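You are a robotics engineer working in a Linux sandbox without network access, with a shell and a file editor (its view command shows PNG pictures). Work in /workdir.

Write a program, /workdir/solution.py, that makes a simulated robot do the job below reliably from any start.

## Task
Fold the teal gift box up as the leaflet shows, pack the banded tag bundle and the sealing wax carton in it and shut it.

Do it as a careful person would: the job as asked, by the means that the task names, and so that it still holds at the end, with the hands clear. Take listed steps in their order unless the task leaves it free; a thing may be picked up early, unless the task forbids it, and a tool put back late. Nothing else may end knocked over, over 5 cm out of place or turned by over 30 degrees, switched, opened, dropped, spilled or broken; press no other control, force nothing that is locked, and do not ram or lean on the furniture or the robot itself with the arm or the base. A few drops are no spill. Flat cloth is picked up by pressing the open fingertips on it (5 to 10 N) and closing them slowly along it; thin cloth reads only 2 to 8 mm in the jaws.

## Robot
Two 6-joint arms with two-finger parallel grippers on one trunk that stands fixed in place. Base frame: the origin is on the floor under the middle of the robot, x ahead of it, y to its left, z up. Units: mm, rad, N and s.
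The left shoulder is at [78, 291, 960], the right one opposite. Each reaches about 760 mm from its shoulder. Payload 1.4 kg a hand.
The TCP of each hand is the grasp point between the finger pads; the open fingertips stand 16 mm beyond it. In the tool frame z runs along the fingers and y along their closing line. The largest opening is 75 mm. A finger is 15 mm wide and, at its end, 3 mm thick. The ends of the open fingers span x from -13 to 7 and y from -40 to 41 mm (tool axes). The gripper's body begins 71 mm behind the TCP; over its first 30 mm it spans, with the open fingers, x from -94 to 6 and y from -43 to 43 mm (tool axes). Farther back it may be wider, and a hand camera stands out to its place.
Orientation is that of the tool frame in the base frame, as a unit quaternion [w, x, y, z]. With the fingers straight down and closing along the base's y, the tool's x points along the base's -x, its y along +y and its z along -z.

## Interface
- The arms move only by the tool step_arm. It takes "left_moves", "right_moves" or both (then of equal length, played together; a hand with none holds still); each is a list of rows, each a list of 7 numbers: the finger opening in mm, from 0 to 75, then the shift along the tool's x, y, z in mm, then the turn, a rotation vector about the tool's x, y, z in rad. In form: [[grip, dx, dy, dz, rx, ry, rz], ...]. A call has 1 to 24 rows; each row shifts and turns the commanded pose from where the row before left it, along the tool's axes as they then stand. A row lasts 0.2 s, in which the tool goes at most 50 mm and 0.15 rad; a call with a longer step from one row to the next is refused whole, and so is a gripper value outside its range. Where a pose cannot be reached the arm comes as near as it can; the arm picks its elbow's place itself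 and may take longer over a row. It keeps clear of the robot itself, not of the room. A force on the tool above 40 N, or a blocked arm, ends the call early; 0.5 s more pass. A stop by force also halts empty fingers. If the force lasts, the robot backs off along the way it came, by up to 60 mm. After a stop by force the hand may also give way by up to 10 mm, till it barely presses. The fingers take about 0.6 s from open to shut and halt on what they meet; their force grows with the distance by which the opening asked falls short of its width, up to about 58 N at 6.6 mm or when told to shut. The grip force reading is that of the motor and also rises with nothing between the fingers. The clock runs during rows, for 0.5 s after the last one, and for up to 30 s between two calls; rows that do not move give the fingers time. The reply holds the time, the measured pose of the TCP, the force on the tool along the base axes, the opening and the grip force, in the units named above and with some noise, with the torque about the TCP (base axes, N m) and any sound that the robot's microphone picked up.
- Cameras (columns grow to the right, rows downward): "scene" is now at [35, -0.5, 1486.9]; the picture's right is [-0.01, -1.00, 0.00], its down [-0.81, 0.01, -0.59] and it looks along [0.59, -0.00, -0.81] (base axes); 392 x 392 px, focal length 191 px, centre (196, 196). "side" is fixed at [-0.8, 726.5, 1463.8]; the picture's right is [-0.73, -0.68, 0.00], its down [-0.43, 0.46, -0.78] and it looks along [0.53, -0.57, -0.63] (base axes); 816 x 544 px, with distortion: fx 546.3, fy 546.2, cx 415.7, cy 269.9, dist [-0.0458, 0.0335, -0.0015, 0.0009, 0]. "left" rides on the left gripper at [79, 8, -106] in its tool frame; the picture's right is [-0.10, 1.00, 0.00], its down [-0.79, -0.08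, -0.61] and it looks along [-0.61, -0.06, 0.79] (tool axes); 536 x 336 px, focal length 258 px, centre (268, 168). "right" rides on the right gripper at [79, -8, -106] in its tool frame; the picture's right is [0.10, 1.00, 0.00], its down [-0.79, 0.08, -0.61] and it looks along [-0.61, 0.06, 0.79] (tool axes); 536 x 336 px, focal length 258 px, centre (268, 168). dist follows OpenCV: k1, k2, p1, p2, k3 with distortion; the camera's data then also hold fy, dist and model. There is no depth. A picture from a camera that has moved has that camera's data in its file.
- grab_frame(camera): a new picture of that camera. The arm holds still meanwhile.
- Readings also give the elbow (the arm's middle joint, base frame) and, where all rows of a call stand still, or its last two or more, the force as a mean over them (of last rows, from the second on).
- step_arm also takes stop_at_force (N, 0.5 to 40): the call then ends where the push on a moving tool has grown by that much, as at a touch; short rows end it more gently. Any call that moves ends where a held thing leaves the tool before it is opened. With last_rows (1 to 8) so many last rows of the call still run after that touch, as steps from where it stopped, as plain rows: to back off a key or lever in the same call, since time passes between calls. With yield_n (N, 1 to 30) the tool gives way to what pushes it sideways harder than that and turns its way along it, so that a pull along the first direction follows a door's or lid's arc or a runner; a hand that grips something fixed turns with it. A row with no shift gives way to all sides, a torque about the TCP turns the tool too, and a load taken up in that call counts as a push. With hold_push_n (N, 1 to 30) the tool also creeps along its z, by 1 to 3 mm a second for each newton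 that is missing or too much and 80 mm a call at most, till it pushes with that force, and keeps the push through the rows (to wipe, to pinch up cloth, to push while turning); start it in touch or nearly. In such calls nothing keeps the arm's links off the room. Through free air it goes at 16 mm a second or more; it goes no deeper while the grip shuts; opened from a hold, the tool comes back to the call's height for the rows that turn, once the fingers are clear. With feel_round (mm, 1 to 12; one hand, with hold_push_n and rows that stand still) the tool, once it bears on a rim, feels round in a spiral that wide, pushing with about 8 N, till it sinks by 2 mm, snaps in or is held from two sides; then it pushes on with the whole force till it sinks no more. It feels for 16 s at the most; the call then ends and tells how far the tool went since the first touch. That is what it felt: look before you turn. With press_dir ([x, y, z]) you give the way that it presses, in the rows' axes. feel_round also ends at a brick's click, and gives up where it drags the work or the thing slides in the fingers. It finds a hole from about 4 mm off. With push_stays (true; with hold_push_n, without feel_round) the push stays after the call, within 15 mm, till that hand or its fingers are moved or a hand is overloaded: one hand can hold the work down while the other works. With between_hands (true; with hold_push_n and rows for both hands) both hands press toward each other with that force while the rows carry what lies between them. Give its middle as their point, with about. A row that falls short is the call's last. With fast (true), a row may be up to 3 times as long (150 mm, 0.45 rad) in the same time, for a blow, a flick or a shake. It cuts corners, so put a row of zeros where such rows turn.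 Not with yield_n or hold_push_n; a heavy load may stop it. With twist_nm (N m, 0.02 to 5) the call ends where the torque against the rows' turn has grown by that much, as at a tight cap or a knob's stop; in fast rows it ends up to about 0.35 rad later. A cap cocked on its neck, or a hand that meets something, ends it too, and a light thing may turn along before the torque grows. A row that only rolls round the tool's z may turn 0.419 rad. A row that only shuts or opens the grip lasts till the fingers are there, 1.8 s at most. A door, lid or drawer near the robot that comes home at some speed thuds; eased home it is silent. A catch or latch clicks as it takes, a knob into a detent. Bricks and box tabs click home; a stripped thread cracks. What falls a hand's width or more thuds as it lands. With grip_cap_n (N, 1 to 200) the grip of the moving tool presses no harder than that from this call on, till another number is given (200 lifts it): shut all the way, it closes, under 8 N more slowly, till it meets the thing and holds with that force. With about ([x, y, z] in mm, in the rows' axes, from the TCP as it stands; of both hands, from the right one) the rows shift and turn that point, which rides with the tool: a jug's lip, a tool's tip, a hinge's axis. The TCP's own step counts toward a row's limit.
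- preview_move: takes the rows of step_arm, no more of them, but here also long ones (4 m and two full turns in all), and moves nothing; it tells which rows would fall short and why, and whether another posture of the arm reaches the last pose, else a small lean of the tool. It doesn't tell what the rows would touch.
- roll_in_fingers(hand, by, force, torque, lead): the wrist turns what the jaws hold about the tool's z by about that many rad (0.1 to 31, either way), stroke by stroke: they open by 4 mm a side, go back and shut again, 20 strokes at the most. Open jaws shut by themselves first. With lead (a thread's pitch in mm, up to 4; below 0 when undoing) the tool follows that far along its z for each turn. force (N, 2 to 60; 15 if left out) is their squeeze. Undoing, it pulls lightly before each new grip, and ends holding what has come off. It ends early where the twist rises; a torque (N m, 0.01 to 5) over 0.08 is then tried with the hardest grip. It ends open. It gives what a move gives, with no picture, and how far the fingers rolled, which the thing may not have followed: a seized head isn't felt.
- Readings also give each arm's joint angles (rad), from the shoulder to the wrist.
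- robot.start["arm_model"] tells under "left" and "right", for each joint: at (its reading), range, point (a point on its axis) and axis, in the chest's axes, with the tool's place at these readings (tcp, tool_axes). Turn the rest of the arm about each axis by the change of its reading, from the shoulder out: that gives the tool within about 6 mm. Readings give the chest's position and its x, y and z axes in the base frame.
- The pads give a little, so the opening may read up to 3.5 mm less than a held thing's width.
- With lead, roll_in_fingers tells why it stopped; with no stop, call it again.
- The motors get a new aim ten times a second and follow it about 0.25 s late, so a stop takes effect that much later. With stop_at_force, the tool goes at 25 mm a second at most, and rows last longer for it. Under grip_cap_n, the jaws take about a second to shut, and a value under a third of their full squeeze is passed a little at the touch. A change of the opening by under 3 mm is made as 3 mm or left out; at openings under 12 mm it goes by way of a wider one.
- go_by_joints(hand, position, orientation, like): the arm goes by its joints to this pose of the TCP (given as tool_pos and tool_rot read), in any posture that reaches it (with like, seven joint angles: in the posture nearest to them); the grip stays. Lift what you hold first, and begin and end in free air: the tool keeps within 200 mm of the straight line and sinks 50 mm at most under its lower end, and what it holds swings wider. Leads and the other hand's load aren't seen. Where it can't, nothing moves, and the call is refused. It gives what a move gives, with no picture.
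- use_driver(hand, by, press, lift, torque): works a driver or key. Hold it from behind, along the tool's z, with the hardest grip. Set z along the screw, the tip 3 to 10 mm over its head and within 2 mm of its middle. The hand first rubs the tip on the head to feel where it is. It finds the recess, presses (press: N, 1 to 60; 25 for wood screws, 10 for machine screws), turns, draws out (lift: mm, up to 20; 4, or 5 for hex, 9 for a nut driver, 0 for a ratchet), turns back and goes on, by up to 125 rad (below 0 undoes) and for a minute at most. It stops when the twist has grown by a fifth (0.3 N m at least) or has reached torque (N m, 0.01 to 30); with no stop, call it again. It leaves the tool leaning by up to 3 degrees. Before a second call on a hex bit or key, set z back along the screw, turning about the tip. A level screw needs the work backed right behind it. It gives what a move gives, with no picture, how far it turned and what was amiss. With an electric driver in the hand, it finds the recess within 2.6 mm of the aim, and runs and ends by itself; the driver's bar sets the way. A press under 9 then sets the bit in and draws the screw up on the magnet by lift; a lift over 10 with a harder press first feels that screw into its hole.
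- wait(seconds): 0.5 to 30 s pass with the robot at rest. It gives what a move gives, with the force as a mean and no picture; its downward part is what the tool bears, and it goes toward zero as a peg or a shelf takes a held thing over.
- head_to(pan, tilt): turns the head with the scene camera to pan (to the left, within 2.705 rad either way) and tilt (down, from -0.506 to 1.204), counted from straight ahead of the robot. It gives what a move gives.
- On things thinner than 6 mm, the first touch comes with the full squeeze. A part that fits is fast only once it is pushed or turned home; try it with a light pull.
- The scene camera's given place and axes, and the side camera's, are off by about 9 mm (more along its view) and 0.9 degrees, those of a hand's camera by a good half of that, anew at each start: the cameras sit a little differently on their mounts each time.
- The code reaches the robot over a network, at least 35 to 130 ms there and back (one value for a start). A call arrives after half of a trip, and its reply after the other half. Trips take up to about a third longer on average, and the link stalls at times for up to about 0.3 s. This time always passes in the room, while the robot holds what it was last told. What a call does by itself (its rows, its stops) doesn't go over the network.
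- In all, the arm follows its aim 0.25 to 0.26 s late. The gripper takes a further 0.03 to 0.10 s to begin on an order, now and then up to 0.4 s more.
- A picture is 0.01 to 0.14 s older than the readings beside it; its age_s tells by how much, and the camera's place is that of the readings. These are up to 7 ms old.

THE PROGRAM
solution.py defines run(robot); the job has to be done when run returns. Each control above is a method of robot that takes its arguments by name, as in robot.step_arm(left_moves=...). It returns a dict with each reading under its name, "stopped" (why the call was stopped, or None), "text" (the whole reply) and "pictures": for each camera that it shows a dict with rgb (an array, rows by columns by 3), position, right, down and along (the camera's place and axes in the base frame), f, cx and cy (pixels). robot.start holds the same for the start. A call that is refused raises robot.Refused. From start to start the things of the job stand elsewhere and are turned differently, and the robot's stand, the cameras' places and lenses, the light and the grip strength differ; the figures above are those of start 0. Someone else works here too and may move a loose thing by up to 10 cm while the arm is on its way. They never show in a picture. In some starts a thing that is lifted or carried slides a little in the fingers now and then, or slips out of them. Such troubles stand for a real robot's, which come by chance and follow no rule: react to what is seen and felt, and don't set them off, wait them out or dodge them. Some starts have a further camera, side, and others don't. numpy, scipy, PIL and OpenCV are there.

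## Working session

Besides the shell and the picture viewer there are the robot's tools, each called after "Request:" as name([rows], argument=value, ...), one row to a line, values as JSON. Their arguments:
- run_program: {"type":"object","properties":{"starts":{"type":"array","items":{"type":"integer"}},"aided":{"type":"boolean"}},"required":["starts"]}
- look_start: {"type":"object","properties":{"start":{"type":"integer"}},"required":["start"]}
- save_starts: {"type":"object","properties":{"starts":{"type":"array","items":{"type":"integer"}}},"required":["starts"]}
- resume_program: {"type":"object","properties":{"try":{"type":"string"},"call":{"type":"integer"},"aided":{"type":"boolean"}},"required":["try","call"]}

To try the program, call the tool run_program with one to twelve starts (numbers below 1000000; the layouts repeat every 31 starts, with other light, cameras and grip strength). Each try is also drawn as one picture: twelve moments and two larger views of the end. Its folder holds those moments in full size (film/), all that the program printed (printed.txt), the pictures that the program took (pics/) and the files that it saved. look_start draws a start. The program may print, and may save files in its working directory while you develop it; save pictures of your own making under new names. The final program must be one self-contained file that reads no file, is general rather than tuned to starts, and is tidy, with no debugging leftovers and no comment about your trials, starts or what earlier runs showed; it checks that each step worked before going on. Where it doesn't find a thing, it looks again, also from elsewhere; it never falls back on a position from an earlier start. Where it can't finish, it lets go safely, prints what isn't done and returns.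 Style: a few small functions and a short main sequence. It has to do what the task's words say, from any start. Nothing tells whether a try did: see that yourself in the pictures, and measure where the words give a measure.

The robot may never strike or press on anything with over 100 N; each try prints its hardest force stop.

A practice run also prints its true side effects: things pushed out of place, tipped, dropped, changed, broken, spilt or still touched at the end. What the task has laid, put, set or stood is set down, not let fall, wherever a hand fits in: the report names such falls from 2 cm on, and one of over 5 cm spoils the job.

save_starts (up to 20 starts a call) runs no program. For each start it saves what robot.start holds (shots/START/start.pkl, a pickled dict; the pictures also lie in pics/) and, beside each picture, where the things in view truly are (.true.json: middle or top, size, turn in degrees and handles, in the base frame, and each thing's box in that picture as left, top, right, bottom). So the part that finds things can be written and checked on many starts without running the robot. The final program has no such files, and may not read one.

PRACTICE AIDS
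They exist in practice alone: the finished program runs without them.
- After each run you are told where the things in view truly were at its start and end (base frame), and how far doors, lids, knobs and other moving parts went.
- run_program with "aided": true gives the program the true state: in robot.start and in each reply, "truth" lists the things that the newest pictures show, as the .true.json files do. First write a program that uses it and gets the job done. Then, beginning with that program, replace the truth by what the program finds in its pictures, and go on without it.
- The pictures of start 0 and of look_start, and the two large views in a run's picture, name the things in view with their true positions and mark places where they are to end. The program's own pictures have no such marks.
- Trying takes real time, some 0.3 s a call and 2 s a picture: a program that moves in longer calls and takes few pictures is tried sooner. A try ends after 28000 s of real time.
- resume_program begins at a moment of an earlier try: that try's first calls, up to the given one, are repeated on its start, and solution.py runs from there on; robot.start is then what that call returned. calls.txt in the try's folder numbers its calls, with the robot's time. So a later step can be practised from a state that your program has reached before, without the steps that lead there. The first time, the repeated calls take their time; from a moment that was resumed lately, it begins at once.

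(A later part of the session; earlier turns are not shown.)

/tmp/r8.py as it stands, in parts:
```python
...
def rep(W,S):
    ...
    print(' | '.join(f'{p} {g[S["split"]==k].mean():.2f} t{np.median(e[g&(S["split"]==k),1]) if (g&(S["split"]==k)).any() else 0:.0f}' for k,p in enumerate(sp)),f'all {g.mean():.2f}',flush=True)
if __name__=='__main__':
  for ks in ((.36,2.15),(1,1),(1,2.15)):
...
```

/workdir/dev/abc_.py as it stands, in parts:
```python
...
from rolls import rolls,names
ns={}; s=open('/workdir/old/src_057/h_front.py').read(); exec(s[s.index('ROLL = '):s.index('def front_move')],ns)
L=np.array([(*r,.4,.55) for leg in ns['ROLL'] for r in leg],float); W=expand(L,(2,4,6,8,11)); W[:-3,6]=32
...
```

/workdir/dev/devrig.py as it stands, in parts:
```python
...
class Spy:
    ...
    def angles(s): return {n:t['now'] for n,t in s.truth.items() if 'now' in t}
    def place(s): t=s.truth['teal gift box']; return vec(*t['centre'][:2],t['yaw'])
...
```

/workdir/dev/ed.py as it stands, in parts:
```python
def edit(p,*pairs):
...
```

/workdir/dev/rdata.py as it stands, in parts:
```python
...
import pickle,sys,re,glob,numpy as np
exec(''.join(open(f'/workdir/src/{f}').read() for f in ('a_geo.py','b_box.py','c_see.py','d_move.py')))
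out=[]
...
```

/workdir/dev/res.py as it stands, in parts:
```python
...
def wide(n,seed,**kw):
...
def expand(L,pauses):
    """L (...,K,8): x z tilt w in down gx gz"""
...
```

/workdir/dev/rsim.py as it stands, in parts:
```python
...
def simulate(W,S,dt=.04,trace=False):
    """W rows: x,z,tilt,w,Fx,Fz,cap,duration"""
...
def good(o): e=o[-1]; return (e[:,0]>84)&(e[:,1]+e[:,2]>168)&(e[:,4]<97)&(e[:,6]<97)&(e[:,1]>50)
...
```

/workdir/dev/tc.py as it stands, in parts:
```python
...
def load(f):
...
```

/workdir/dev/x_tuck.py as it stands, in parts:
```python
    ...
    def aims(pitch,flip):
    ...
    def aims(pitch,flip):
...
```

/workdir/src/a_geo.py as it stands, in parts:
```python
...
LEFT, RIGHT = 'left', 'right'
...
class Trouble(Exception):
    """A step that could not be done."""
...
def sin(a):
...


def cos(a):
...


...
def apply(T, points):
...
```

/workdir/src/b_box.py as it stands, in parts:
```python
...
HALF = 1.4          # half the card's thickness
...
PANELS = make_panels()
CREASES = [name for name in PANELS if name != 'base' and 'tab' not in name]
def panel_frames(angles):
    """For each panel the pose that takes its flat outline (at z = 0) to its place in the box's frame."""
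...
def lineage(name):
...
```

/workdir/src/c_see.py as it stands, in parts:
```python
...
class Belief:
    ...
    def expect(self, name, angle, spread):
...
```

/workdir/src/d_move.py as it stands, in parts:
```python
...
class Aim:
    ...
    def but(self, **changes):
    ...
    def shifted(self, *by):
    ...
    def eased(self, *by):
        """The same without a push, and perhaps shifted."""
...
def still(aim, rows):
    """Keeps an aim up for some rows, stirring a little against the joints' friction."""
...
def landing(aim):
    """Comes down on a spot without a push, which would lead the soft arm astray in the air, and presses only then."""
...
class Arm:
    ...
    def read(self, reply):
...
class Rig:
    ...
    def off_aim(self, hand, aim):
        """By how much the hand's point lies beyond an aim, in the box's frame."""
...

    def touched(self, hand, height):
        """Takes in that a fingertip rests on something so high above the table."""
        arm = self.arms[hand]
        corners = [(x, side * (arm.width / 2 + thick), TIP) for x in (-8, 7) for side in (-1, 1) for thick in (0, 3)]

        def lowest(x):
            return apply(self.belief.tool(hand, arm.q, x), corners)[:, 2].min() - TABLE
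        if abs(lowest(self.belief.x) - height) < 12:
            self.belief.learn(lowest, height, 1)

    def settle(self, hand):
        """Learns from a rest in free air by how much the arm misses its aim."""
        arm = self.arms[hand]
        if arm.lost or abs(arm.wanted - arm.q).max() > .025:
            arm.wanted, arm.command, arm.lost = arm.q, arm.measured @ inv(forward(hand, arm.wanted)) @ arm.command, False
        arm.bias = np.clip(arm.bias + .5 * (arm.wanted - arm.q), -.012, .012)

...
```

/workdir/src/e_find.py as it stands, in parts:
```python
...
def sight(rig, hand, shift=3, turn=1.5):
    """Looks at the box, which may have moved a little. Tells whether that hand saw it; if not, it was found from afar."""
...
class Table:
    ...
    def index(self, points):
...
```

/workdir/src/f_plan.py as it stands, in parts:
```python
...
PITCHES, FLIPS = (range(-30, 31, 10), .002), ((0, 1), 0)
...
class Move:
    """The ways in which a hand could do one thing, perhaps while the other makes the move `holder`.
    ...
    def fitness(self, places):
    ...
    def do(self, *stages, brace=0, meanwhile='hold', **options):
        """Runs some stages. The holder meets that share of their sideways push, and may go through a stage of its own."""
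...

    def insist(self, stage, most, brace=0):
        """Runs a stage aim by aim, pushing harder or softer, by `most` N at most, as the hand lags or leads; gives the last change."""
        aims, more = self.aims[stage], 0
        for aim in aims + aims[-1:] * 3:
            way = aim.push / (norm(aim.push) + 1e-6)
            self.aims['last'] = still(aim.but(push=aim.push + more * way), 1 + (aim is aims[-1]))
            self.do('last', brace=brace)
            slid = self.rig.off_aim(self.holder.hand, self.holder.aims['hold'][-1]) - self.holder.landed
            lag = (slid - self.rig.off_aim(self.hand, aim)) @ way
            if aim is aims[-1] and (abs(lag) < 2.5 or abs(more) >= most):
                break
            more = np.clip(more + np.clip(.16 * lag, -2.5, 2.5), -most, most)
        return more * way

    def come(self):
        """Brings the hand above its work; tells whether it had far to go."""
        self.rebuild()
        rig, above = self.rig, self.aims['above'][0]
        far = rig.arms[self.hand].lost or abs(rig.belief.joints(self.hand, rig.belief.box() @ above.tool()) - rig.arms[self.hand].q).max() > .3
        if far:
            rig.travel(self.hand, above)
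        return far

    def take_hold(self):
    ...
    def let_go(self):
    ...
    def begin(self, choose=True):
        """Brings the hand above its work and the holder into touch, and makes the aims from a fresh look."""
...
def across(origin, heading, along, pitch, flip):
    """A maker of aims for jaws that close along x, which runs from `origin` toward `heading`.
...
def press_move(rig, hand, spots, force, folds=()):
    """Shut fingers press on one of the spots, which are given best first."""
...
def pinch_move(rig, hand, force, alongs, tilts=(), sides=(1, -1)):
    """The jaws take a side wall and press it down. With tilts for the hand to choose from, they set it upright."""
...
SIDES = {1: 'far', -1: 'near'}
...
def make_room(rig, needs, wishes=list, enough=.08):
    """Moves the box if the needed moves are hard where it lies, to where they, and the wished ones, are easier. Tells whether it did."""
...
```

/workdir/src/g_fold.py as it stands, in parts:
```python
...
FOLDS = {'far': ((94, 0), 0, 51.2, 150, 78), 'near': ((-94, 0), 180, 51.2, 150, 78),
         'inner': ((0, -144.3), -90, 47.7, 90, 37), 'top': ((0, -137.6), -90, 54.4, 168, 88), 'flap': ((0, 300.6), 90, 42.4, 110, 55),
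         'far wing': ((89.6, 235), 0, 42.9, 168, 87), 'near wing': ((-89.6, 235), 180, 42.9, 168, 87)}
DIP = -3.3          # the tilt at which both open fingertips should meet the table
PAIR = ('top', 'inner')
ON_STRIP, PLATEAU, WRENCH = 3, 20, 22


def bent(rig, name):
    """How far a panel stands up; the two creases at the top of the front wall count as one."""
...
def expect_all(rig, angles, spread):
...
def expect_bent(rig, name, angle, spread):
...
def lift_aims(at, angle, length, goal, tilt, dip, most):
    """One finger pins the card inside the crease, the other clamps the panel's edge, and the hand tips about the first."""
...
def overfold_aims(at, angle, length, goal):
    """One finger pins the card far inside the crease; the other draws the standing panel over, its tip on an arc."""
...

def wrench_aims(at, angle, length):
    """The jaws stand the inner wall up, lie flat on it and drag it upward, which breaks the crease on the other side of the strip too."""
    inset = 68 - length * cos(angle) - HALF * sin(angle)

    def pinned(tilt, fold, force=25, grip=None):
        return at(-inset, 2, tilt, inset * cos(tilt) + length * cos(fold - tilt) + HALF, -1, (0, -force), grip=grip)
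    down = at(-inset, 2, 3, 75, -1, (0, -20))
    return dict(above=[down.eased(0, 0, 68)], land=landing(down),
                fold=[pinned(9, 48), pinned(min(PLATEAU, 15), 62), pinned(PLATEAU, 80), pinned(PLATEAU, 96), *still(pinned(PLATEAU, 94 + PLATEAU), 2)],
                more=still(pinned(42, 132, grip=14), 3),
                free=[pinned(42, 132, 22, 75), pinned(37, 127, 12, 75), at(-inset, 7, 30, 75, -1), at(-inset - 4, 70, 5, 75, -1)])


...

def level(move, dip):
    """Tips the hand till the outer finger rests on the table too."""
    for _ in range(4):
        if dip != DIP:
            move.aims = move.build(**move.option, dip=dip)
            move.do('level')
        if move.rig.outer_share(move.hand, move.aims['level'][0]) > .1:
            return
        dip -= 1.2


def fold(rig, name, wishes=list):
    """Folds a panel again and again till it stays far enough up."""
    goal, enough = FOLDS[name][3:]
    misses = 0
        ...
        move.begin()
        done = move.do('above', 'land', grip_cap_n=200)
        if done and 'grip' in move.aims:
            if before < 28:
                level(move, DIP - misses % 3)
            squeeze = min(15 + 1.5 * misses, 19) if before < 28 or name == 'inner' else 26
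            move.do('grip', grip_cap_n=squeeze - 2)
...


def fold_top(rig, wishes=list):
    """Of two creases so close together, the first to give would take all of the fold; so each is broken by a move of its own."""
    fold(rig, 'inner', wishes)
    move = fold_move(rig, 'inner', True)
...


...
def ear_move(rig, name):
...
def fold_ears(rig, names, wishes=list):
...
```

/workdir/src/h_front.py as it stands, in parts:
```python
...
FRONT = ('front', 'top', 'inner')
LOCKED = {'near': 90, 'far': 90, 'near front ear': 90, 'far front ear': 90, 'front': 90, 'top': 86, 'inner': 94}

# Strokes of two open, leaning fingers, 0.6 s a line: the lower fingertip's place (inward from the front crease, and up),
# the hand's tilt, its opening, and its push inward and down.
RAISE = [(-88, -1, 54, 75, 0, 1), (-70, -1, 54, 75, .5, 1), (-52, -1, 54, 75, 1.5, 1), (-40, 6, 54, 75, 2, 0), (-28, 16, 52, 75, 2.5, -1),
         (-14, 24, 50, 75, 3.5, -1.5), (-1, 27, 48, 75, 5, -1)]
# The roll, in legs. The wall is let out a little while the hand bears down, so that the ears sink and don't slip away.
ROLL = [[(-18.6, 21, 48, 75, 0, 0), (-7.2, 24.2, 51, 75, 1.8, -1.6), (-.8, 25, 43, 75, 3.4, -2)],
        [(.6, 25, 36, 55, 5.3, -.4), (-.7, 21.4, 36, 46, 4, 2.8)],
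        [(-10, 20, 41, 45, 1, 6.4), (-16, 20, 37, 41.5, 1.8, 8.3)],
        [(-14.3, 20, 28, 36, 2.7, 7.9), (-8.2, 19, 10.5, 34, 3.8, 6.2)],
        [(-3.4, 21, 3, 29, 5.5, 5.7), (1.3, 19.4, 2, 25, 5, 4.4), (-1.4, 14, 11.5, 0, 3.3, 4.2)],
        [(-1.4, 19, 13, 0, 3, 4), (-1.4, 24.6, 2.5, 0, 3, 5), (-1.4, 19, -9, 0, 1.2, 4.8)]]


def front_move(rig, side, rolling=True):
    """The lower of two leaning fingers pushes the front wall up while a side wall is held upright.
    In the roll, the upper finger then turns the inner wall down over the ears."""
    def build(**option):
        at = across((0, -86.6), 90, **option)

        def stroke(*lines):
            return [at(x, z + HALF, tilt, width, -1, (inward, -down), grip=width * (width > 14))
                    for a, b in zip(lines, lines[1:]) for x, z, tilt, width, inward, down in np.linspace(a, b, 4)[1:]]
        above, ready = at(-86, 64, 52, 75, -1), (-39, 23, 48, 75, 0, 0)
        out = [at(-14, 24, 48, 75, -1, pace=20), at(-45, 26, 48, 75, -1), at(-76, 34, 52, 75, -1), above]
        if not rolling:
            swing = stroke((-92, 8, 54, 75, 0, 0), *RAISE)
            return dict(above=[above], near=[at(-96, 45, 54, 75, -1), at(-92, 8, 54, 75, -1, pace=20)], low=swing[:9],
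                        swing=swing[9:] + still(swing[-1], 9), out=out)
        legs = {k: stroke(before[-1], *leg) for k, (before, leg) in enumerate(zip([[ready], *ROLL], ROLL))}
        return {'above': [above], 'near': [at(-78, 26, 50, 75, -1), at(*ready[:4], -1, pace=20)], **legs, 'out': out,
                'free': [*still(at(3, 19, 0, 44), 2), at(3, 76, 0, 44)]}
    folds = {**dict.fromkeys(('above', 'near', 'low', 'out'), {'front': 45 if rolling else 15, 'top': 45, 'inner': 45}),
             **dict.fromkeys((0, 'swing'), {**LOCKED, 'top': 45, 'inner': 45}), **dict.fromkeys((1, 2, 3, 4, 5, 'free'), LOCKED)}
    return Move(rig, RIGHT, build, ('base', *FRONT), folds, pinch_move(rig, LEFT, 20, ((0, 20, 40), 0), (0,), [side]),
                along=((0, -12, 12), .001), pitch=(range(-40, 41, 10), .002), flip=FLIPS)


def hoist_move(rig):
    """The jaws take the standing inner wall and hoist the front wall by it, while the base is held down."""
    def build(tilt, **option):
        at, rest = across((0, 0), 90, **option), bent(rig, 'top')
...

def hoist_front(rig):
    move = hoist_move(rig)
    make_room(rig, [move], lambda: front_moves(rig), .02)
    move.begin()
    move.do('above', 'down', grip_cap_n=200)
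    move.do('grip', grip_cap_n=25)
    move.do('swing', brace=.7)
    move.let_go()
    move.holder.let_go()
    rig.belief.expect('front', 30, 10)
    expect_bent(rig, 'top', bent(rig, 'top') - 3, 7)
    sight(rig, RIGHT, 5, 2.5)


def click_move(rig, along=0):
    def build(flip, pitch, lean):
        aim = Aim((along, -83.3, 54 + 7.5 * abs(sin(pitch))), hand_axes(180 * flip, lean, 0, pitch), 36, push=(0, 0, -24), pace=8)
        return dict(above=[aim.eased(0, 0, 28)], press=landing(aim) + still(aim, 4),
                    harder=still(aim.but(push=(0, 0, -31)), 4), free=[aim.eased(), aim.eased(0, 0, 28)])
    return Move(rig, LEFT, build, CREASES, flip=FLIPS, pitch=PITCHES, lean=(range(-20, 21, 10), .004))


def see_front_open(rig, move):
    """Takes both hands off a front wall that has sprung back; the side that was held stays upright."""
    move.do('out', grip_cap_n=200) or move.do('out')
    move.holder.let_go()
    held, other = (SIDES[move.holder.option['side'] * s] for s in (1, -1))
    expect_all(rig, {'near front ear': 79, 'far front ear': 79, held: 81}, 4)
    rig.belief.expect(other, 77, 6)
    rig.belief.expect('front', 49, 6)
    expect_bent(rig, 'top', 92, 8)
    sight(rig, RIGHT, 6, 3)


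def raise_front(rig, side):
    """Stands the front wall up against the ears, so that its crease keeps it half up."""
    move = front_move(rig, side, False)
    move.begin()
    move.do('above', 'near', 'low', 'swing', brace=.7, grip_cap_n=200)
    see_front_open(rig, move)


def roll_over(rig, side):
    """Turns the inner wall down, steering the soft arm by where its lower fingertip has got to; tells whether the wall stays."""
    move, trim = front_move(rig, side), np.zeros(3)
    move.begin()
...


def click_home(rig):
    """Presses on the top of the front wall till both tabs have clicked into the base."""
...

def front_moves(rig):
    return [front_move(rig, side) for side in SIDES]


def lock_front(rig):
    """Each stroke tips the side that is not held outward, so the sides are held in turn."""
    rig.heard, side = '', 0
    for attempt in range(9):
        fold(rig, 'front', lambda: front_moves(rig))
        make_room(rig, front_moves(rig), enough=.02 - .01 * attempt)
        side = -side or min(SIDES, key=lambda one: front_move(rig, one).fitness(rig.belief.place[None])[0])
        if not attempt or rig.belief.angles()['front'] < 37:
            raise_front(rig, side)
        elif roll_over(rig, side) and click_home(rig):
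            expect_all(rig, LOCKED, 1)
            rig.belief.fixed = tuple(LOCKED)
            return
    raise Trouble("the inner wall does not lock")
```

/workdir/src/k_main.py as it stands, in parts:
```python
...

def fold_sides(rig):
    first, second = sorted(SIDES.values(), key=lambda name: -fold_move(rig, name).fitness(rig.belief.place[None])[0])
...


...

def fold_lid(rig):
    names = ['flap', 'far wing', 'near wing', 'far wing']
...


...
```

```bash
cd /workdir; for s in 1 14 23 6 8 27; do echo "--- $s"; awk '/== lock_front/{f=1} f' runs/052_start$s/log.txt | grep -vE "look|SHIFT|MARK| l (above|grip|hold)|level" | cut -c1-150 | head -24; done; cat /tmp/es_f.log /tmp/es_g.log
```

```text
--- 1
== lock_front
== fold front
  > fold_move l al0 pi0 fl1 le0 s0.14 c0.00 pair0.14
218 451s   l fold+free e[-2 3 1] g75/0   inner=4 top=89 front=18 box[403 134 -4]
== raise_front
  > front_move r al12 pi0 fl0 s0.11 c0.01 pair0.11
  > pinch_move l si1 al40 pi0 fl1 ti0 s0.12 c0.00 pair0.00
232 479s   r above+near+low+swing e[-3 -6 -9] g75/1  h[-2 -2 0] near=76 inner=6 front=46 nfe=74 ffe=87 far=90
233 481s   r out e[3 -0 4] g75/0   front=22 nfe=72 ffe=82
   SURPRISE {'front': np.float64(22.429077373195575), 'top': np.float64(131.95910728351353), 'inner': np.float64(-6.0), 'ffe': np.float64(79.000000007
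== fold front
== raise_front
  > front_move r al0 pi0 fl0 s0.13 c0.00 pair0.10
  > pinch_move l si-1 al40 pi0 fl0 ti0 s0.10 c0.00 pair0.00
246 510s   r above+near+low+swing e[6 -27 -19] g75/2  h[1 -0 0] front=17 nfe=76
247 511s   r out e[5 1 1] g75/0   front=10
   SURPRISE {'front': np.float64(19.12011584534038), 'top': np.float64(158.4044994929986), 'inner': np.float64(8.53881837691167), 'ffe': np.float64(25
== fold front
== raise_front
  > front_move r al12 pi0 fl0 s0.12 c0.01 pair0.11
  > pinch_move l si1 al40 pi0 fl1 ti0 s0.12 c0.00 pair0.00
260 534s   r above+near+low+swing e[-6 -22 -19] g75/2  h[-2 -2 0] front=21 ffe=78 box[399 141 -4]
261 536s   r out e[4 -1 -1] g75/0   front=12
   SURPRISE {'front': np.float64(19.465390915250826), 'top': np.float64(160.7739863583099), 'inner': np.float64(8.086268544935237), 'ffe': np.float64(
--- 14
== lock_front
== fold front
  > fold_move l al-15 pi0 fl1 le0 s0.13 c0.01 pair0.13
   !226 stopped: stopped in row 4 (left hand): the force on the tool passed its limit at 40 N (th
226 453s   l fold+free e[-4 -6 -70] g51/1   top=50 box[450 123 -10]
  > fold_move l al0 pi0 fl1 le0 s0.13 c0.00 pair0.13
237 472s   l fold+free e[-0 -0 0] g75/0   inner=40 top=48 front=17
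   SURPRISE {'front': np.float64(16.26564011355994), 'top': np.float64(74.93503569841842), 'inner': np.float64(11.43586057944976)}
  > pinch_move l si-1 al0 pi0 fl1 ti0 s0.13 c0.00 pair0.00
== raise_front
  > front_move r al12 pi-20 fl0 s0.07 c0.05 pair0.06
  > pinch_move l si1 al40 pi-30 fl0 ti0 s0.06 c0.06 pair0.00
261 522s   r above+near+low+swing e[-14 -22 -22] g75/3  h[-4 2 0] inner=46 front=14 box[462 102 6]
262 524s   r out e[-3 -3 -3] g74/0   front=12
   SURPRISE {'front': np.float64(15.038520174788133), 'top': np.float64(40.60619918524892), 'inner': np.float64(54.29428083332138)}
== fold front
  > pinch_move l si-1 al0 pi0 fl1 ti0 s0.14 c0.00 pair0.00
== raise_front
  > front_move r al0 pi-10 fl0 s0.09 c0.02 pair0.10
  > pinch_move l si-1 al40 pi10 fl1 ti0 s0.12 c0.02 pair0.00
287 574s   r above+near+low+swing e[2 -25 -18] g75/3  h[1 -2 0] near=87 nfe=75 front=20 box[497 103 10]
288 575s   r out e[-1 -3 -5] g74/0   near=89 front=12
   SURPRISE {'front': np.float64(16.67253294187511), 'top': np.float64(33.13709592589694), 'inner': np.float64(59.67130250639276)}
== fold front
--- 23
== lock_front
== fold front
  > fold_move l al0 pi0 fl1 le0 s0.13 c0.00 pair0.13
293 569s   l fold+free e[1 -1 -1] g74/0   inner=43 top=44 front=17
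   SURPRISE {'front': np.float64(11.03970631540314), 'top': np.float64(62.651135709063325), 'inner': np.float64(62.00417731282423)}
  > fold_move l al0 pi0 fl1 le0 s0.13 c0.00 pair0.13
   !298 stopped: stopped in row 5 (left hand): the held thing left the tool; the commanded pose i
298 584s   l fold+free e[-3 -2 -69] g53/0   top=46 front=22 box[490 169 -22]
   SURPRISE {'front': np.float64(17.821581100202955), 'top': np.float64(55.09538813927857), 'inner': np.float64(127.18786096923466)}
  > pinch_move l si-1 al0 pi0 fl1 ti0 s0.13 c0.00 pair0.00
   SURPRISE {'front': np.float64(21.02893308316281), 'top': np.float64(12.156386211925359), 'inner': np.float64(71.96568997445819)}
== raise_front
  > front_move r al0 pi-20 fl0 s0.07 c0.04 pair0.07
  > pinch_move l si-1 al40 pi20 fl1 ti0 s0.10 c0.04 pair0.00
323 637s   r above+near+low+swing e[5 -26 -20] g75/0  h[-1 -4 0] front=15 box[527 99 16]
324 638s   r out e[2 -3 -4] g75/0   front=11
   SURPRISE {'front': np.float64(15.259415459637324), 'top': np.float64(34.26012376639278), 'inner': np.float64(51.72965330239444)}
== fold front
== raise_front
  > front_move r al0 pi-20 fl0 s0.07 c0.04 pair-0.06
  > pinch_move l si1 al40 pi-20 fl1 ti0 s-0.09 c0.13 pair0.00
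336 666s   r above+near+low+swing e[-5 -28 -22] g75/0  h[-3 2 -0] front=13 box[521 102 16]
337 668s   r out e[0 -7 -6] g75/0   front=9
   SURPRISE {'front': np.float64(14.901188163480683), 'top': np.float64(45.42988385960244), 'inner': np.float64(40.39964505983114)}
--- 6
== lock_front
== fold front
  > fold_move l al0 pi0 fl1 le0 s0.14 c0.00 pair0.14
258 515s   l fold+free e[-2 -0 -1] g75/0   front=17 box[417 241 -19]
  > pinch_move l si1 al0 pi0 fl1 ti0 s0.13 c0.00 pair0.00
== raise_front
  > front_move r al0 pi10 fl1 s0.10 c0.02 pair0.07
  > pinch_move l si1 al20 pi-20 fl1 ti0 s0.10 c0.04 pair0.00
   !280 stopped: stopped in row 12 (right hand): the force on the tool passed its limit at 48 N (
281 559s   r above+near+low+swing e[1 -89 -26] g75/0  h[0 -3 5] front=13
282 561s   r out e[1 1 1] g75/0   front=17
   SURPRISE {'front': np.float64(14.275202273445323), 'top': np.float64(31.07538488831727), 'inner': np.float64(65.83646396387064)}
== fold front
== raise_front
  > front_move r al0 pi20 fl0 s0.08 c0.04 pair0.09
  > pinch_move l si-1 al40 pi0 fl0 ti0 s0.13 c0.00 pair0.00
295 594s   r above+near+low+swing e[5 24 20] g75/0  h[-1 -1 -0] front=19 nfe=84 inner=111 bundle[436 -77 764 147]
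296 595s   r out e[-3 -4 -1] g75/0   front=7 nfe=73 top=4 inner=67
   SURPRISE {'front': np.float64(6.6587636941778285), 'top': np.float64(40.18461926380215), 'inner': np.float64(34.83391153653746)}
== fold front
  > fold_move l al15 pi0 fl1 le0 s0.12 c0.02 pair0.12
308 619s   l fold+free e[1 1 1] g75/0   near=73 nbe=85 front=25 far=67 top=6 inner=87 box[357 171 -18]
  > pinch_move l si1 al0 pi0 fl1 ti0 s0.14 c0.00 pair0.00
== raise_front
--- 8
== lock_front
== fold front
  > fold_move l al0 pi0 fl1 le0 s0.14 c0.00 pair0.14
   !181 stopped: stopped in row 2 (left hand): the force on the tool passed its limit at 40 N (th
   !182 stopped: stopped in row 13 (left hand): the held thing left the tool; the commanded pose 
182 378s   l fold+free e[-4 -10 -70] g52/0   near=78 inner=93 front=12
  > pinch_move l si-1 al0 pi0 fl1 ti0 s0.13 c0.00 pair0.00
== raise_front
  > front_move r al0 pi0 fl0 s0.12 c0.00 pair0.12
  > pinch_move l si-1 al40 pi0 fl0 ti0 s0.13 c0.00 pair0.00
207 427s   r above+near+low+swing e[12 -29 -22] g75/0  h[2 -1 0] nfe=72 top=15 front=12 box[439 143 8]
208 428s   r out e[4 0 -5] g75/0   top=13 front=8
   SURPRISE {'front': np.float64(7.31005260261135), 'top': np.float64(54.66101635767029), 'inner': np.float64(47.48709409934767)}
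== fold front
  > fold_move l al0 pi10 fl1 le0 s0.10 c0.03 pair0.10
220 454s   l fold+free e[-1 -0 2] g75/0   near=75 inner=84 front=23 far=73 box[438 141 7]
== raise_front
  > front_move r al12 pi0 fl0 s0.11 c0.01 pair0.07
  > pinch_move l si1 al40 pi-30 fl0 ti0 s0.06 c0.06 pair0.00
235 487s   r above+near+low+swing e[-10 -25 -23] g75/0  h[-5 -4 0] top=15 front=10 box[425 146 4]
236 489s   r out e[2 0 -5] g75/0   top=13 front=6 far=90
   SURPRISE {'front': np.float64(18.836320459109416), 'top': np.float64(158.64373340681112), 'inner': np.float64(-6.0), 'ffe': np.float64(27.140225029
== fold front
== raise_front
--- 27
== lock_front
== fold front
  > fold_move l al0 pi0 fl1 le0 s0.14 c0.00 pair0.14
241 489s   l fold+free e[1 2 1] g75/0   top=53 inner=34 front=17 box[457 268 2]
  > pinch_move l si-1 al0 pi0 fl1 ti0 s0.13 c0.00 pair0.00
   SURPRISE {'front': np.float64(18.665826223152493), 'top': np.float64(41.99652093640255), 'inner': np.float64(42.666535850726945)}
== raise_front
  > front_move r al0 pi0 fl0 s0.12 c0.00 pair0.09
  > pinch_move l si-1 al40 pi0 fl0 ti0 s0.09 c0.00 pair0.00
265 542s   r above+near+low+swing e[12 -28 -17] g75/1  h[3 -0 0] near=87 inner=36 front=18 box[461 119 4]
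266 543s   r out e[3 -4 1] g75/0   near=89 front=11
   SURPRISE {'front': np.float64(16.028952377468507), 'top': np.float64(40.07948807909367), 'inner': np.float64(51.678895662650625)}
== fold front
== raise_front
  > front_move r al12 pi0 fl0 s0.11 c0.01 pair0.08
  > pinch_move l si1 al20 pi-20 fl1 ti0 s0.07 c0.04 pair0.00
279 574s   r above+near+low+swing e[-0 -10 -6] g75/0  h[-2 -1 0] nfe=74 near=77 front=46 ffe=88 far=92 carton[555 -164 764 92]
280 575s   r out e[3 -3 1] g75/0   nfe=71 front=22 ffe=84 far=90
   SURPRISE {'front': np.float64(22.442279150048083), 'top': np.float64(63.517508176006075), 'inner': np.float64(24.505490016089944)}
== fold front
== raise_front
  > front_move r al0 pi0 fl0 s0.12 c0.00 pair0.10
  > pinch_move l si-1 al40 pi0 fl0 ti0 s0.09 c0.00 pair0.00
292 602s   r above+near+low+swing e[13 -30 -18] g75/0  h[2 -2 0] front=15 box[459 123 4] carton[556 -153 764 91]
1 1.66 0.71; 9 1.8 0.77; 17 1.81 0.78; 1 1.77 0.76; 9 1.79 0.76; 17 1.76 0.76; 25 1.71 0.73; 
```

```bash
cd /workdir; cat > /tmp/r10.py <<'E'
exec(open('/tmp/r8.py').read().split("if __name__")[0])
import pickle
L,p,_=pickle.load(open('/tmp/es_f.pkl','rb')); W=expand(L,p)
for kw in ({},dict(s0=72),dict(s0=66)):
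    print(kw); rep(W,wide(210,1,**kw))
S=wide(280,2); T,o,ts=simulate(W,S,.05); g=good(o); e=o[-1]
for k in np.where(~g)[0][:24]: print(e[k,:7].round(), 'w',e[k,10].round(), 'mu %.2f muf %.2f dx %.0f dz %.0f f0 %.0f e0 %.0f'%tuple(S[n][k] for n in('mu','muf','dx','dz','f0','e0')),S['place'][k])
E
python3 /tmp/r10.py; cat /tmp/es_f.log; echo; cat /tmp/es_g.log
```

```text
{}
(46, 44) 0.90 t79 | (42, 38) 0.80 t78 | (52, 40) 0.77 t81 | (38, 52) 0.87 t78 | (60, 30) 0.80 t84 | (30, 60) 0.83 t71 | (46, 48) 0.83 t79 all 0.83
{'s0': 72}
(46, 44) 0.33 t80 | (42, 38) 0.43 t79 | (52, 40) 0.50 t82 | (38, 52) 0.50 t78 | (60, 30) 0.40 t83 | (30, 60) 0.43 t70 | (46, 48) 0.33 t76 all 0.42
{'s0': 66}
(46, 44) 0.23 t77 | (42, 38) 0.10 t69 | (52, 40) 0.13 t81 | (38, 52) 0.07 t74 | (60, 30) 0.10 t82 | (30, 60) 0.20 t71 | (46, 48) 0.00 t0 all 0.12
[65. 42. 45. 89. 88. 81. 83.] w 2.0 mu 0.50 muf 0.90 dx -1 dz 0 f0 39 e0 76 [422. 205.   5.]
[66. 67. 31. 89. 88. 81. 84.] w 0.0 mu 0.65 muf 0.88 dx -4 dz -2 f0 48 e0 78 [415. 148.  -2.]
[92. 27. 35. 90. 92. 81. 96.] w 5.0 mu 0.48 muf 0.90 dx -1 dz -1 f0 45 e0 82 [422. 205.   5.]
[50. 65. 39. 90. 86. 81. 80.] w 0.0 mu 0.59 muf 1.08 dx 1 dz 2 f0 46 e0 77 [360. 120.  10.]
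[91. 53. 42. 89. 90. 83. 96.] w 0.0 mu 0.61 muf 0.83 dx -2 dz 0 f0 51 e0 79 [422. 205.   5.]
[-41.  71.  69.  90.  80.  80.  80.] w 0.0 mu 0.55 muf 0.81 dx -5 dz -7 f0 42 e0 81 [455. 123.  33.]
[72. 58. 38. 90. 88. 81. 85.] w 0.0 mu 0.57 muf 0.87 dx -7 dz 0 f0 52 e0 77 [422. 205.   5.]
[-22.  45.  78.  90.  74.  80.  74.] w 0.0 mu 0.67 muf 0.62 dx -4 dz 1 f0 50 e0 75 [455. 123.  33.]
[89. 68. 34. 89. 89. 86. 93.] w 0.0 mu 0.54 muf 0.80 dx 2 dz -4 f0 43 e0 78 [383. 118.   5.]
[91. 94. 68. 90. 90. 90. 92.] w 10.0 mu 0.50 muf 1.11 dx -1 dz 1 f0 41 e0 76 [415. 148.  -2.]
[92. 20. 43. 89. 92. 81. 95.] w 4.0 mu 0.52 muf 0.75 dx -2 dz -3 f0 47 e0 83 [415. 148.  -2.]
[50. 55. 40. 90. 86. 84. 82.] w 0.0 mu 0.56 muf 0.78 dx -3 dz 1 f0 42 e0 75 [500. 118.  15.]
[86. 40. 56. 90. 89. 80. 88.] w 0.0 mu 0.76 muf 1.07 dx -1 dz -0 f0 48 e0 78 [500. 118.  15.]
[ 90.  30.  55.  90.  89.  77. 105.] w 0.0 mu 0.55 muf 0.81 dx -1 dz 4 f0 50 e0 75 [422. 205.   5.]
[ 83.  55.  34.  90.  89.  80. 100.] w 0.0 mu 0.56 muf 1.04 dx -1 dz 0 f0 40 e0 77 [500. 118.  15.]
[85. 53. 52. 89. 89. 83. 89.] w 0.0 mu 0.52 muf 1.01 dx 0 dz -2 f0 50 e0 75 [440.  90.   0.]
[-23.  63.  59.  90.  77.  80.  67.] w 0.0 mu 0.51 muf 0.84 dx -5 dz 5 f0 46 e0 78 [455. 123.  33.]
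[ 90.  60.  35.  89.  90.  85. 111.] w 0.0 mu 0.55 muf 0.97 dx -2 dz -2 f0 49 e0 78 [398. 150.  -7.]
[85. 67. 40. 90. 89. 86. 89.] w 0.0 mu 0.60 muf 0.86 dx 0 dz -2 f0 41 e0 77 [360. 120.  10.]
[54. 44. 47. 89. 86. 78. 79.] w 0.0 mu 0.50 muf 0.73 dx 2 dz -2 f0 39 e0 79 [455. 123.  33.]
[-16.  35.  58.  90.  78.  79.  78.] w 0.0 mu 0.61 muf 1.15 dx -3 dz 5 f0 45 e0 79 [360. 120.  10.]
[ 90.  50.  36.  89.  90.  81. 110.] w 0.0 mu 0.54 muf 0.77 dx -2 dz 2 f0 52 e0 77 [393. 160.   4.]
[ 91.  58.  27.  90.  90.  82. 109.] w 0.0 mu 0.56 muf 0.95 dx 1 dz 0 f0 48 e0 83 [422. 205.   5.]
[83. 63. 38. 89. 89. 84. 88.] w 0.0 mu 0.55 muf 0.77 dx -3 dz 4 f0 45 e0 75 [422. 205.   5.]
1 1.66 0.71; 9 1.8 0.77; 17 1.81 0.78; 25 1.76 0.75; 
1 1.77 0.76; 9 1.79 0.76; 17 1.76 0.76; 25 1.71 0.73; 33 1.78 0.78; 
```

```bash
cd /workdir; rm -rf old/src_058; cp -r src old/src_058; cat dev/ed.py; cat > /tmp/e1.py <<'E'
exec(open('/workdir/dev/ed.py').read())
edit('g_fold.py',
("'inner': ((0, -144.3), -90, 47.7, 90, 37), 'top': ((0, -137.6), -90, 54.4, 168, 88)","'inner': ((0, -144.3), -90, 47.7, 90, 22), 'top': ((0, -137.6), -90, 54.4, 168, 85)"),
("ON_STRIP, PLATEAU, WRENCH = 3, 20, 22\n","SNAP_CAP, SNAP_END = 19, 88\n"),
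(("def wrench_aims","def level"),'''def snap_aims(at, angle, length, tilt):
    """One finger pins the front wall; the other carries the inner wall over by its edge, before its crease has time to give."""
    inset = 68 - length * cos(angle) - HALF * sin(angle)

    def pinned(tilt, fold, force=25, grip=None):
        return at(-inset, 2, tilt, inset * cos(tilt) + length * cos(fold - tilt) + HALF, -1, (0, -force), grip=grip)
    down, end = at(-inset, 2, 0, 75, -1, (0, -24)), tilt + SNAP_END
    return dict(above=[down.eased(0, 0, 68)], land=landing(down),
                fold=[pinned(.15 * tilt, angle + 8), pinned(.5 * tilt, angle + 30), pinned(.75 * tilt, angle + 53), pinned(.9 * tilt, end - 24)],
                more=still(pinned(tilt, end), 8),
                free=[pinned(tilt, end, 22, 75), pinned(tilt - 5, end, 12, 75), at(-inset, 7, tilt - 10, 75, -1), at(-inset - 4, 70, 5, 75, -1)])


def fold_move(rig, name, snap=False):
    origin, heading, length, goal, _ = FOLDS[name]
    lifting = not snap and (bent(rig, name) < 38 or name == 'inner')

    def build(along, pitch, flip, less, dip=DIP):
        at, angle = across(origin, heading, along, pitch, flip), bent(rig, name)
        if lifting:
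            return lift_aims(at, angle, length, goal, 44 - less, dip, 3 if name == 'inner' and angle < 20 else 30)
        return snap_aims(at, angle, length, 44 - less) if snap else overfold_aims(at, angle, length, goal)
    slides = (0, -15, 15) if 'wing' in name else (0, -25, 25) if name in PAIR else (0, -35, 35)
    touches = [other for other in PANELS if name in lineage(other)] + lineage(name)[1:2 + (name == 'inner')]
    return Move(rig, LEFT, build, touches, along=(slides, .0004), pitch=(range(-20, 21, 10), .003) if bent(rig, name) < 12 else PITCHES,
                flip=FLIPS, less=((0, 8, 15) if lifting or snap else (0,), .006 if snap else .002))


'''),
('''    """Of two creases so close together, the first to give would take all of the fold; so each is broken by a move of its own."""
''','''    """Of two creases so close together, the first to give would take all of a slow fold.
    So the outer one is broken with the strip between them pinned down, and the other by a brisk fold."""
'''),
('''    move.do('above', 'land', grip_cap_n=200)
    move.do('fold', 'more', grip_cap_n=WRENCH)
    move.let_go()
    expect_bent(rig, 'top', 72, 15)
''','''    if move.do('above', 'land', grip_cap_n=200):
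        move.do('fold', 'more', grip_cap_n=SNAP_CAP)
    move.let_go()
    expect_bent(rig, 'top', 68, 15)
'''))
edit('f_plan.py',(("    def insist(","    def come("),""))
edit('d_move.py',(("    def touched(","    def settle("),""))
edit('h_front.py',
(("# Strokes of two open","def click_move"),'''# Strokes of two open, leaning fingers, 0.6 s a line: the lower fingertip's place (inward from the front crease, and up),
# the hand's tilt, its opening, and its push inward and down.
RAISE = [(-80, 9, 54, 75, 0, 0), (-52, 9, 54, 75, .5, 0), (-37, 13, 54, 75, 2, -2), (-24, 21, 52, 75, 3, -2.5), (-11, 26, 50, 75, 4, -2),
         (1, 28, 48, 75, 5, -1)]
# The roll, in legs. The wall is let out a little while the hand bears down, so that the ears sink and don't slip away.
ROLL = [[(-18.6, 22.4, 48, 75, 0, 0), (-7.2, 25.6, 51, 75, 1.8, -1.6), (-.8, 26.4, 43, 75, 3.4, -2)],
        [(.6, 26.4, 36, 55, 5.3, -.4), (-.7, 22.8, 36, 46, 4, 2.8)],
        [(-10, 21.4, 41, 45, 1, 6.4), (-16, 21.4, 37, 41.5, 1.8, 8.3)],
        [(-14.3, 21.4, 28, 36, 2.7, 7.9), (-8.2, 20.4, 10.5, 34, 3.8, 6.2)],
        [(-3.4, 22.4, 3, 29, 5.5, 5.7), (1.3, 20.8, 2, 25, 5, 4.4), (-1.4, 15.4, 11.5, 0, 3.3, 4.2)],
        [(-1.4, 20.4, 13, 0, 3, 4), (-1.4, 26, 2.5, 0, 3, 5), (-1.4, 20.4, -9, 0, 1.2, 4.8)]]
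STANDING = {'front': 90, 'top': 45, 'inner': 45}


def hoist_move(rig):
    """The jaws take the standing inner wall and hoist the front wall a little by it, while the base is held down."""
    def build(tilt, **option):
        at, rest = across((0, 0), 90, **option), bent(rig, 'top')

        def on_wall(front, width, force=0, radius=14, grip=None):
            lean = max(90 - rest - front, tilt)
            half = (90 - lean - front) / 2
            _, v, z = apply(panel_frames({'front': front, 'top': half, 'inner': half})['inner'], (0, -144.3 - radius, 0))
            return at(v, z, lean, width, push=(force * sin(front), force * cos(front)), pace=14, grip=grip)
        start, swing = rig.belief.angles()['front'], [on_wall(front, 3, 4.3, grip=0) for front in (18, 46 - tilt)]
        return dict(above=[on_wall(start, 40, radius=70)], down=[on_wall(start, 40).but(pace=30)], grip=still(on_wall(start, 3, grip=0), 5),
                    swing=swing + still(swing[-1], 10), free=[on_wall(20, 3, grip=0), *still(on_wall(20, 56), 2), on_wall(20, 56, radius=70).but(pace=30)])
    folds = {stage: {'front': front, 'top': 25, 'inner': 25} for stage, front in (('swing', 46), ('free', 20))}
    return Move(rig, RIGHT, build, FRONT, folds, press_move(rig, LEFT, [(0, -30), (0, -10), (0, 10)], 17),
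                along=((0, -25, 25), .0005), pitch=(range(-40, 41, 10), .002), flip=FLIPS, tilt=((-10, 0, 8), .001))


def way_out(at):
    """Aims that draw the lower finger out from under a front wall as it springs back."""
    return [at(-14, 24, 48, 75, -1, pace=20), at(-45, 26, 48, 75, -1), at(-76, 34, 52, 75, -1), at(-86, 64, 52, 75, -1)]


def raise_move(rig):
    """The lower of two leaning fingers pushes the front wall up against the ears, while the base is held down."""
    def build(**option):
        at = across((0, -86.6), 90, **option)
        swing = stroke(at, *RAISE)
        return dict(above=way_out(at)[-1:], near=[at(-90, 40, 54, 75, -1), at(*RAISE[0][:4], -1, pace=15)],
                    swing=swing + still(swing[-1], 2), stay=still(swing[-1], 10), out=way_out(at))
    return Move(rig, RIGHT, build, FRONT, dict.fromkeys(('swing', 'stay'), STANDING), press_move(rig, LEFT, [(0, 15), (0, 35), (0, 55)], 17),
                along=((0, -12, 12, -30, 30), .001), pitch=(range(-40, 41, 10), .002), flip=FLIPS)


def upright_move(rig, side):
    return pinch_move(rig, LEFT, 20, ((0, 20, 40), 0), (0,), [side])


def roll_move(rig, side):
    """The lower of two leaning fingers stands the front wall up, and the upper one turns the inner wall down over the ears,
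    while a side wall is held upright."""
    def build(**option):
        at, ready = across((0, -86.6), 90, **option), (-39, 24, 48, 75, 0, 0)
        legs = {k: stroke(at, before[-1], *leg) for k, (before, leg) in enumerate(zip([[ready], *ROLL], ROLL))}
        return {'above': way_out(at)[-1:], 'near': [at(-78, 26, 50, 75, -1), at(*ready[:4], -1, pace=20)], **legs, 'out': way_out(at),
                'free': [*still(at(3, 19, 0, 44), 2), at(3, 76, 0, 44)]}
    folds = {**dict.fromkeys(('above', 'near', 'out'), {**STANDING, 'front': 45}), 0: {**LOCKED, **STANDING},
             **dict.fromkeys((1, 2, 3, 4, 5, 'free'), LOCKED)}
    return Move(rig, RIGHT, build, ('base', *FRONT), folds, upright_move(rig, side),
                along=((0, -12, 12), .001), pitch=(range(-40, 41, 10), .002), flip=FLIPS)


def roll_moves(rig):
    return [roll_move(rig, side) for side in SIDES]


'''),
(("def see_front_open","def roll_over"),'''def hoist_front(rig):
    """Creases the front wall so far that a finger gets under it."""
    move = hoist_move(rig)
    make_room(rig, [move], lambda: [raise_move(rig), *roll_moves(rig)], .02)
    move.begin()
    move.do('above', 'down', grip_cap_n=200)
    move.do('grip', grip_cap_n=25)
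    move.do('swing', brace=.7)
    move.let_go()
    move.holder.let_go()
    rig.belief.expect('front', 22, 8)
    expect_bent(rig, 'top', bent(rig, 'top') - 4, 8)
    sight(rig, RIGHT, 5, 2.5)


def see_front_open(rig, move, sides):
    """Takes both hands off a front wall that springs back."""
    move.do('out', grip_cap_n=200) or move.do('out')
    move.holder.let_go()
    expect_all(rig, {'near front ear': 80, 'far front ear': 80, **sides}, 5)
    rig.belief.expect('front', 47, 8)
    expect_bent(rig, 'top', 88, 9)
    sight(rig, RIGHT, 6, 3)


def raise_front(rig):
    """Stands the front wall up, so that its crease keeps it half up."""
    move = raise_move(rig)
    make_room(rig, [move], lambda: roll_moves(rig), .02)
    move.begin()
    if move.do('above', 'near', 'swing', brace=.7, grip_cap_n=200):
        lag = np.clip(-rig.off_aim(RIGHT, move.aims['swing'][-1])[1], -5, 12)
        move.aims['stay'] = [aim.shifted(0, lag, 0) for aim in move.aims['stay']]
        move.do('stay', brace=.7)
    see_front_open(rig, move, {'near': 75, 'far': 75})


def set_upright(rig, side):
    """A side wall stays nearer to upright after a pinch, as its crease has some friction."""
    move = upright_move(rig, side)
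    move.begin()
    move.take_hold() and move.let_go()
    rig.belief.expect(SIDES[side], 81, 3)


'''),
("    move, trim = front_move(rig, side), np.zeros(3)","    move, trim = roll_move(rig, side), np.zeros(3)"),
("        see_front_open(rig, move)\n        return False","        see_front_open(rig, move, {SIDES[side]: 82, SIDES[-side]: 77})\n        return False"),
)
s=open('/workdir/src/h_front.py').read()
s=s[:s.index('def front_moves')]+'''def lock_front(rig):
    """Each stroke tips the side walls that are not held outward, so they are held in turn."""
    rig.heard, held = '', 0
    for attempt in range(12):
        if rig.belief.angles()['front'] < 14:
            hoist_front(rig)
        elif rig.belief.angles()['front'] < 37:
            raise_front(rig)
            held = 0
        else:
            make_room(rig, roll_moves(rig), enough=.04 - .01 * attempt)
            if not held:
                held = min(SIDES, key=lambda side: roll_move(rig, side).fitness(rig.belief.place[None])[0])
                set_upright(rig, held)
            held = -held
            if roll_over(rig, held) and click_home(rig):
                expect_all(rig, LOCKED, 1)
                rig.belief.fixed = tuple(LOCKED)
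                return
    raise Trouble('the inner wall does not lock')
'''
open('/workdir/src/h_front.py','w').write(s)
edit('k_main.py',(("def fold_sides","def fold_lid"),'''def front_moves(rig):
    return [*roll_moves(rig), fold_move(rig, 'inner')]


def fold_sides(rig):
    first, second = sorted(SIDES.values(), key=lambda name: -fold_move(rig, name).fitness(rig.belief.place[None])[0])
    fold(rig, first, lambda: [fold_move(rig, second)])
    fold(rig, second, lambda: front_moves(rig))
    fold(rig, first)


def fold_front(rig):
    ears = [name for name in CREASES if name.endswith(' ear')]
    make_room(rig, [ear_move(rig, name) for name in ears], lambda: front_moves(rig), .03)
    fold_ears(rig, ears, lambda: front_moves(rig))
    fold_top(rig, lambda: roll_moves(rig))
    lock_front(rig)


'''))
E
python3 /tmp/e1.py; grep -n "front_move\b\|touched\|insist" src/*.py
```

```text
def edit(p,*pairs):
    p='/workdir/src/'+p; s=open(p).read()
    for a,b in pairs:
        if isinstance(a,tuple):
            i=s.index(a[0]); j=s.index(a[1],i) if a[1] else len(s); s=s[:i]+b+s[j:]
        else:
            assert s.count(a)==1,(a,s.count(a)); s=s.replace(a,b)
    open(p,'w').write(s)
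```

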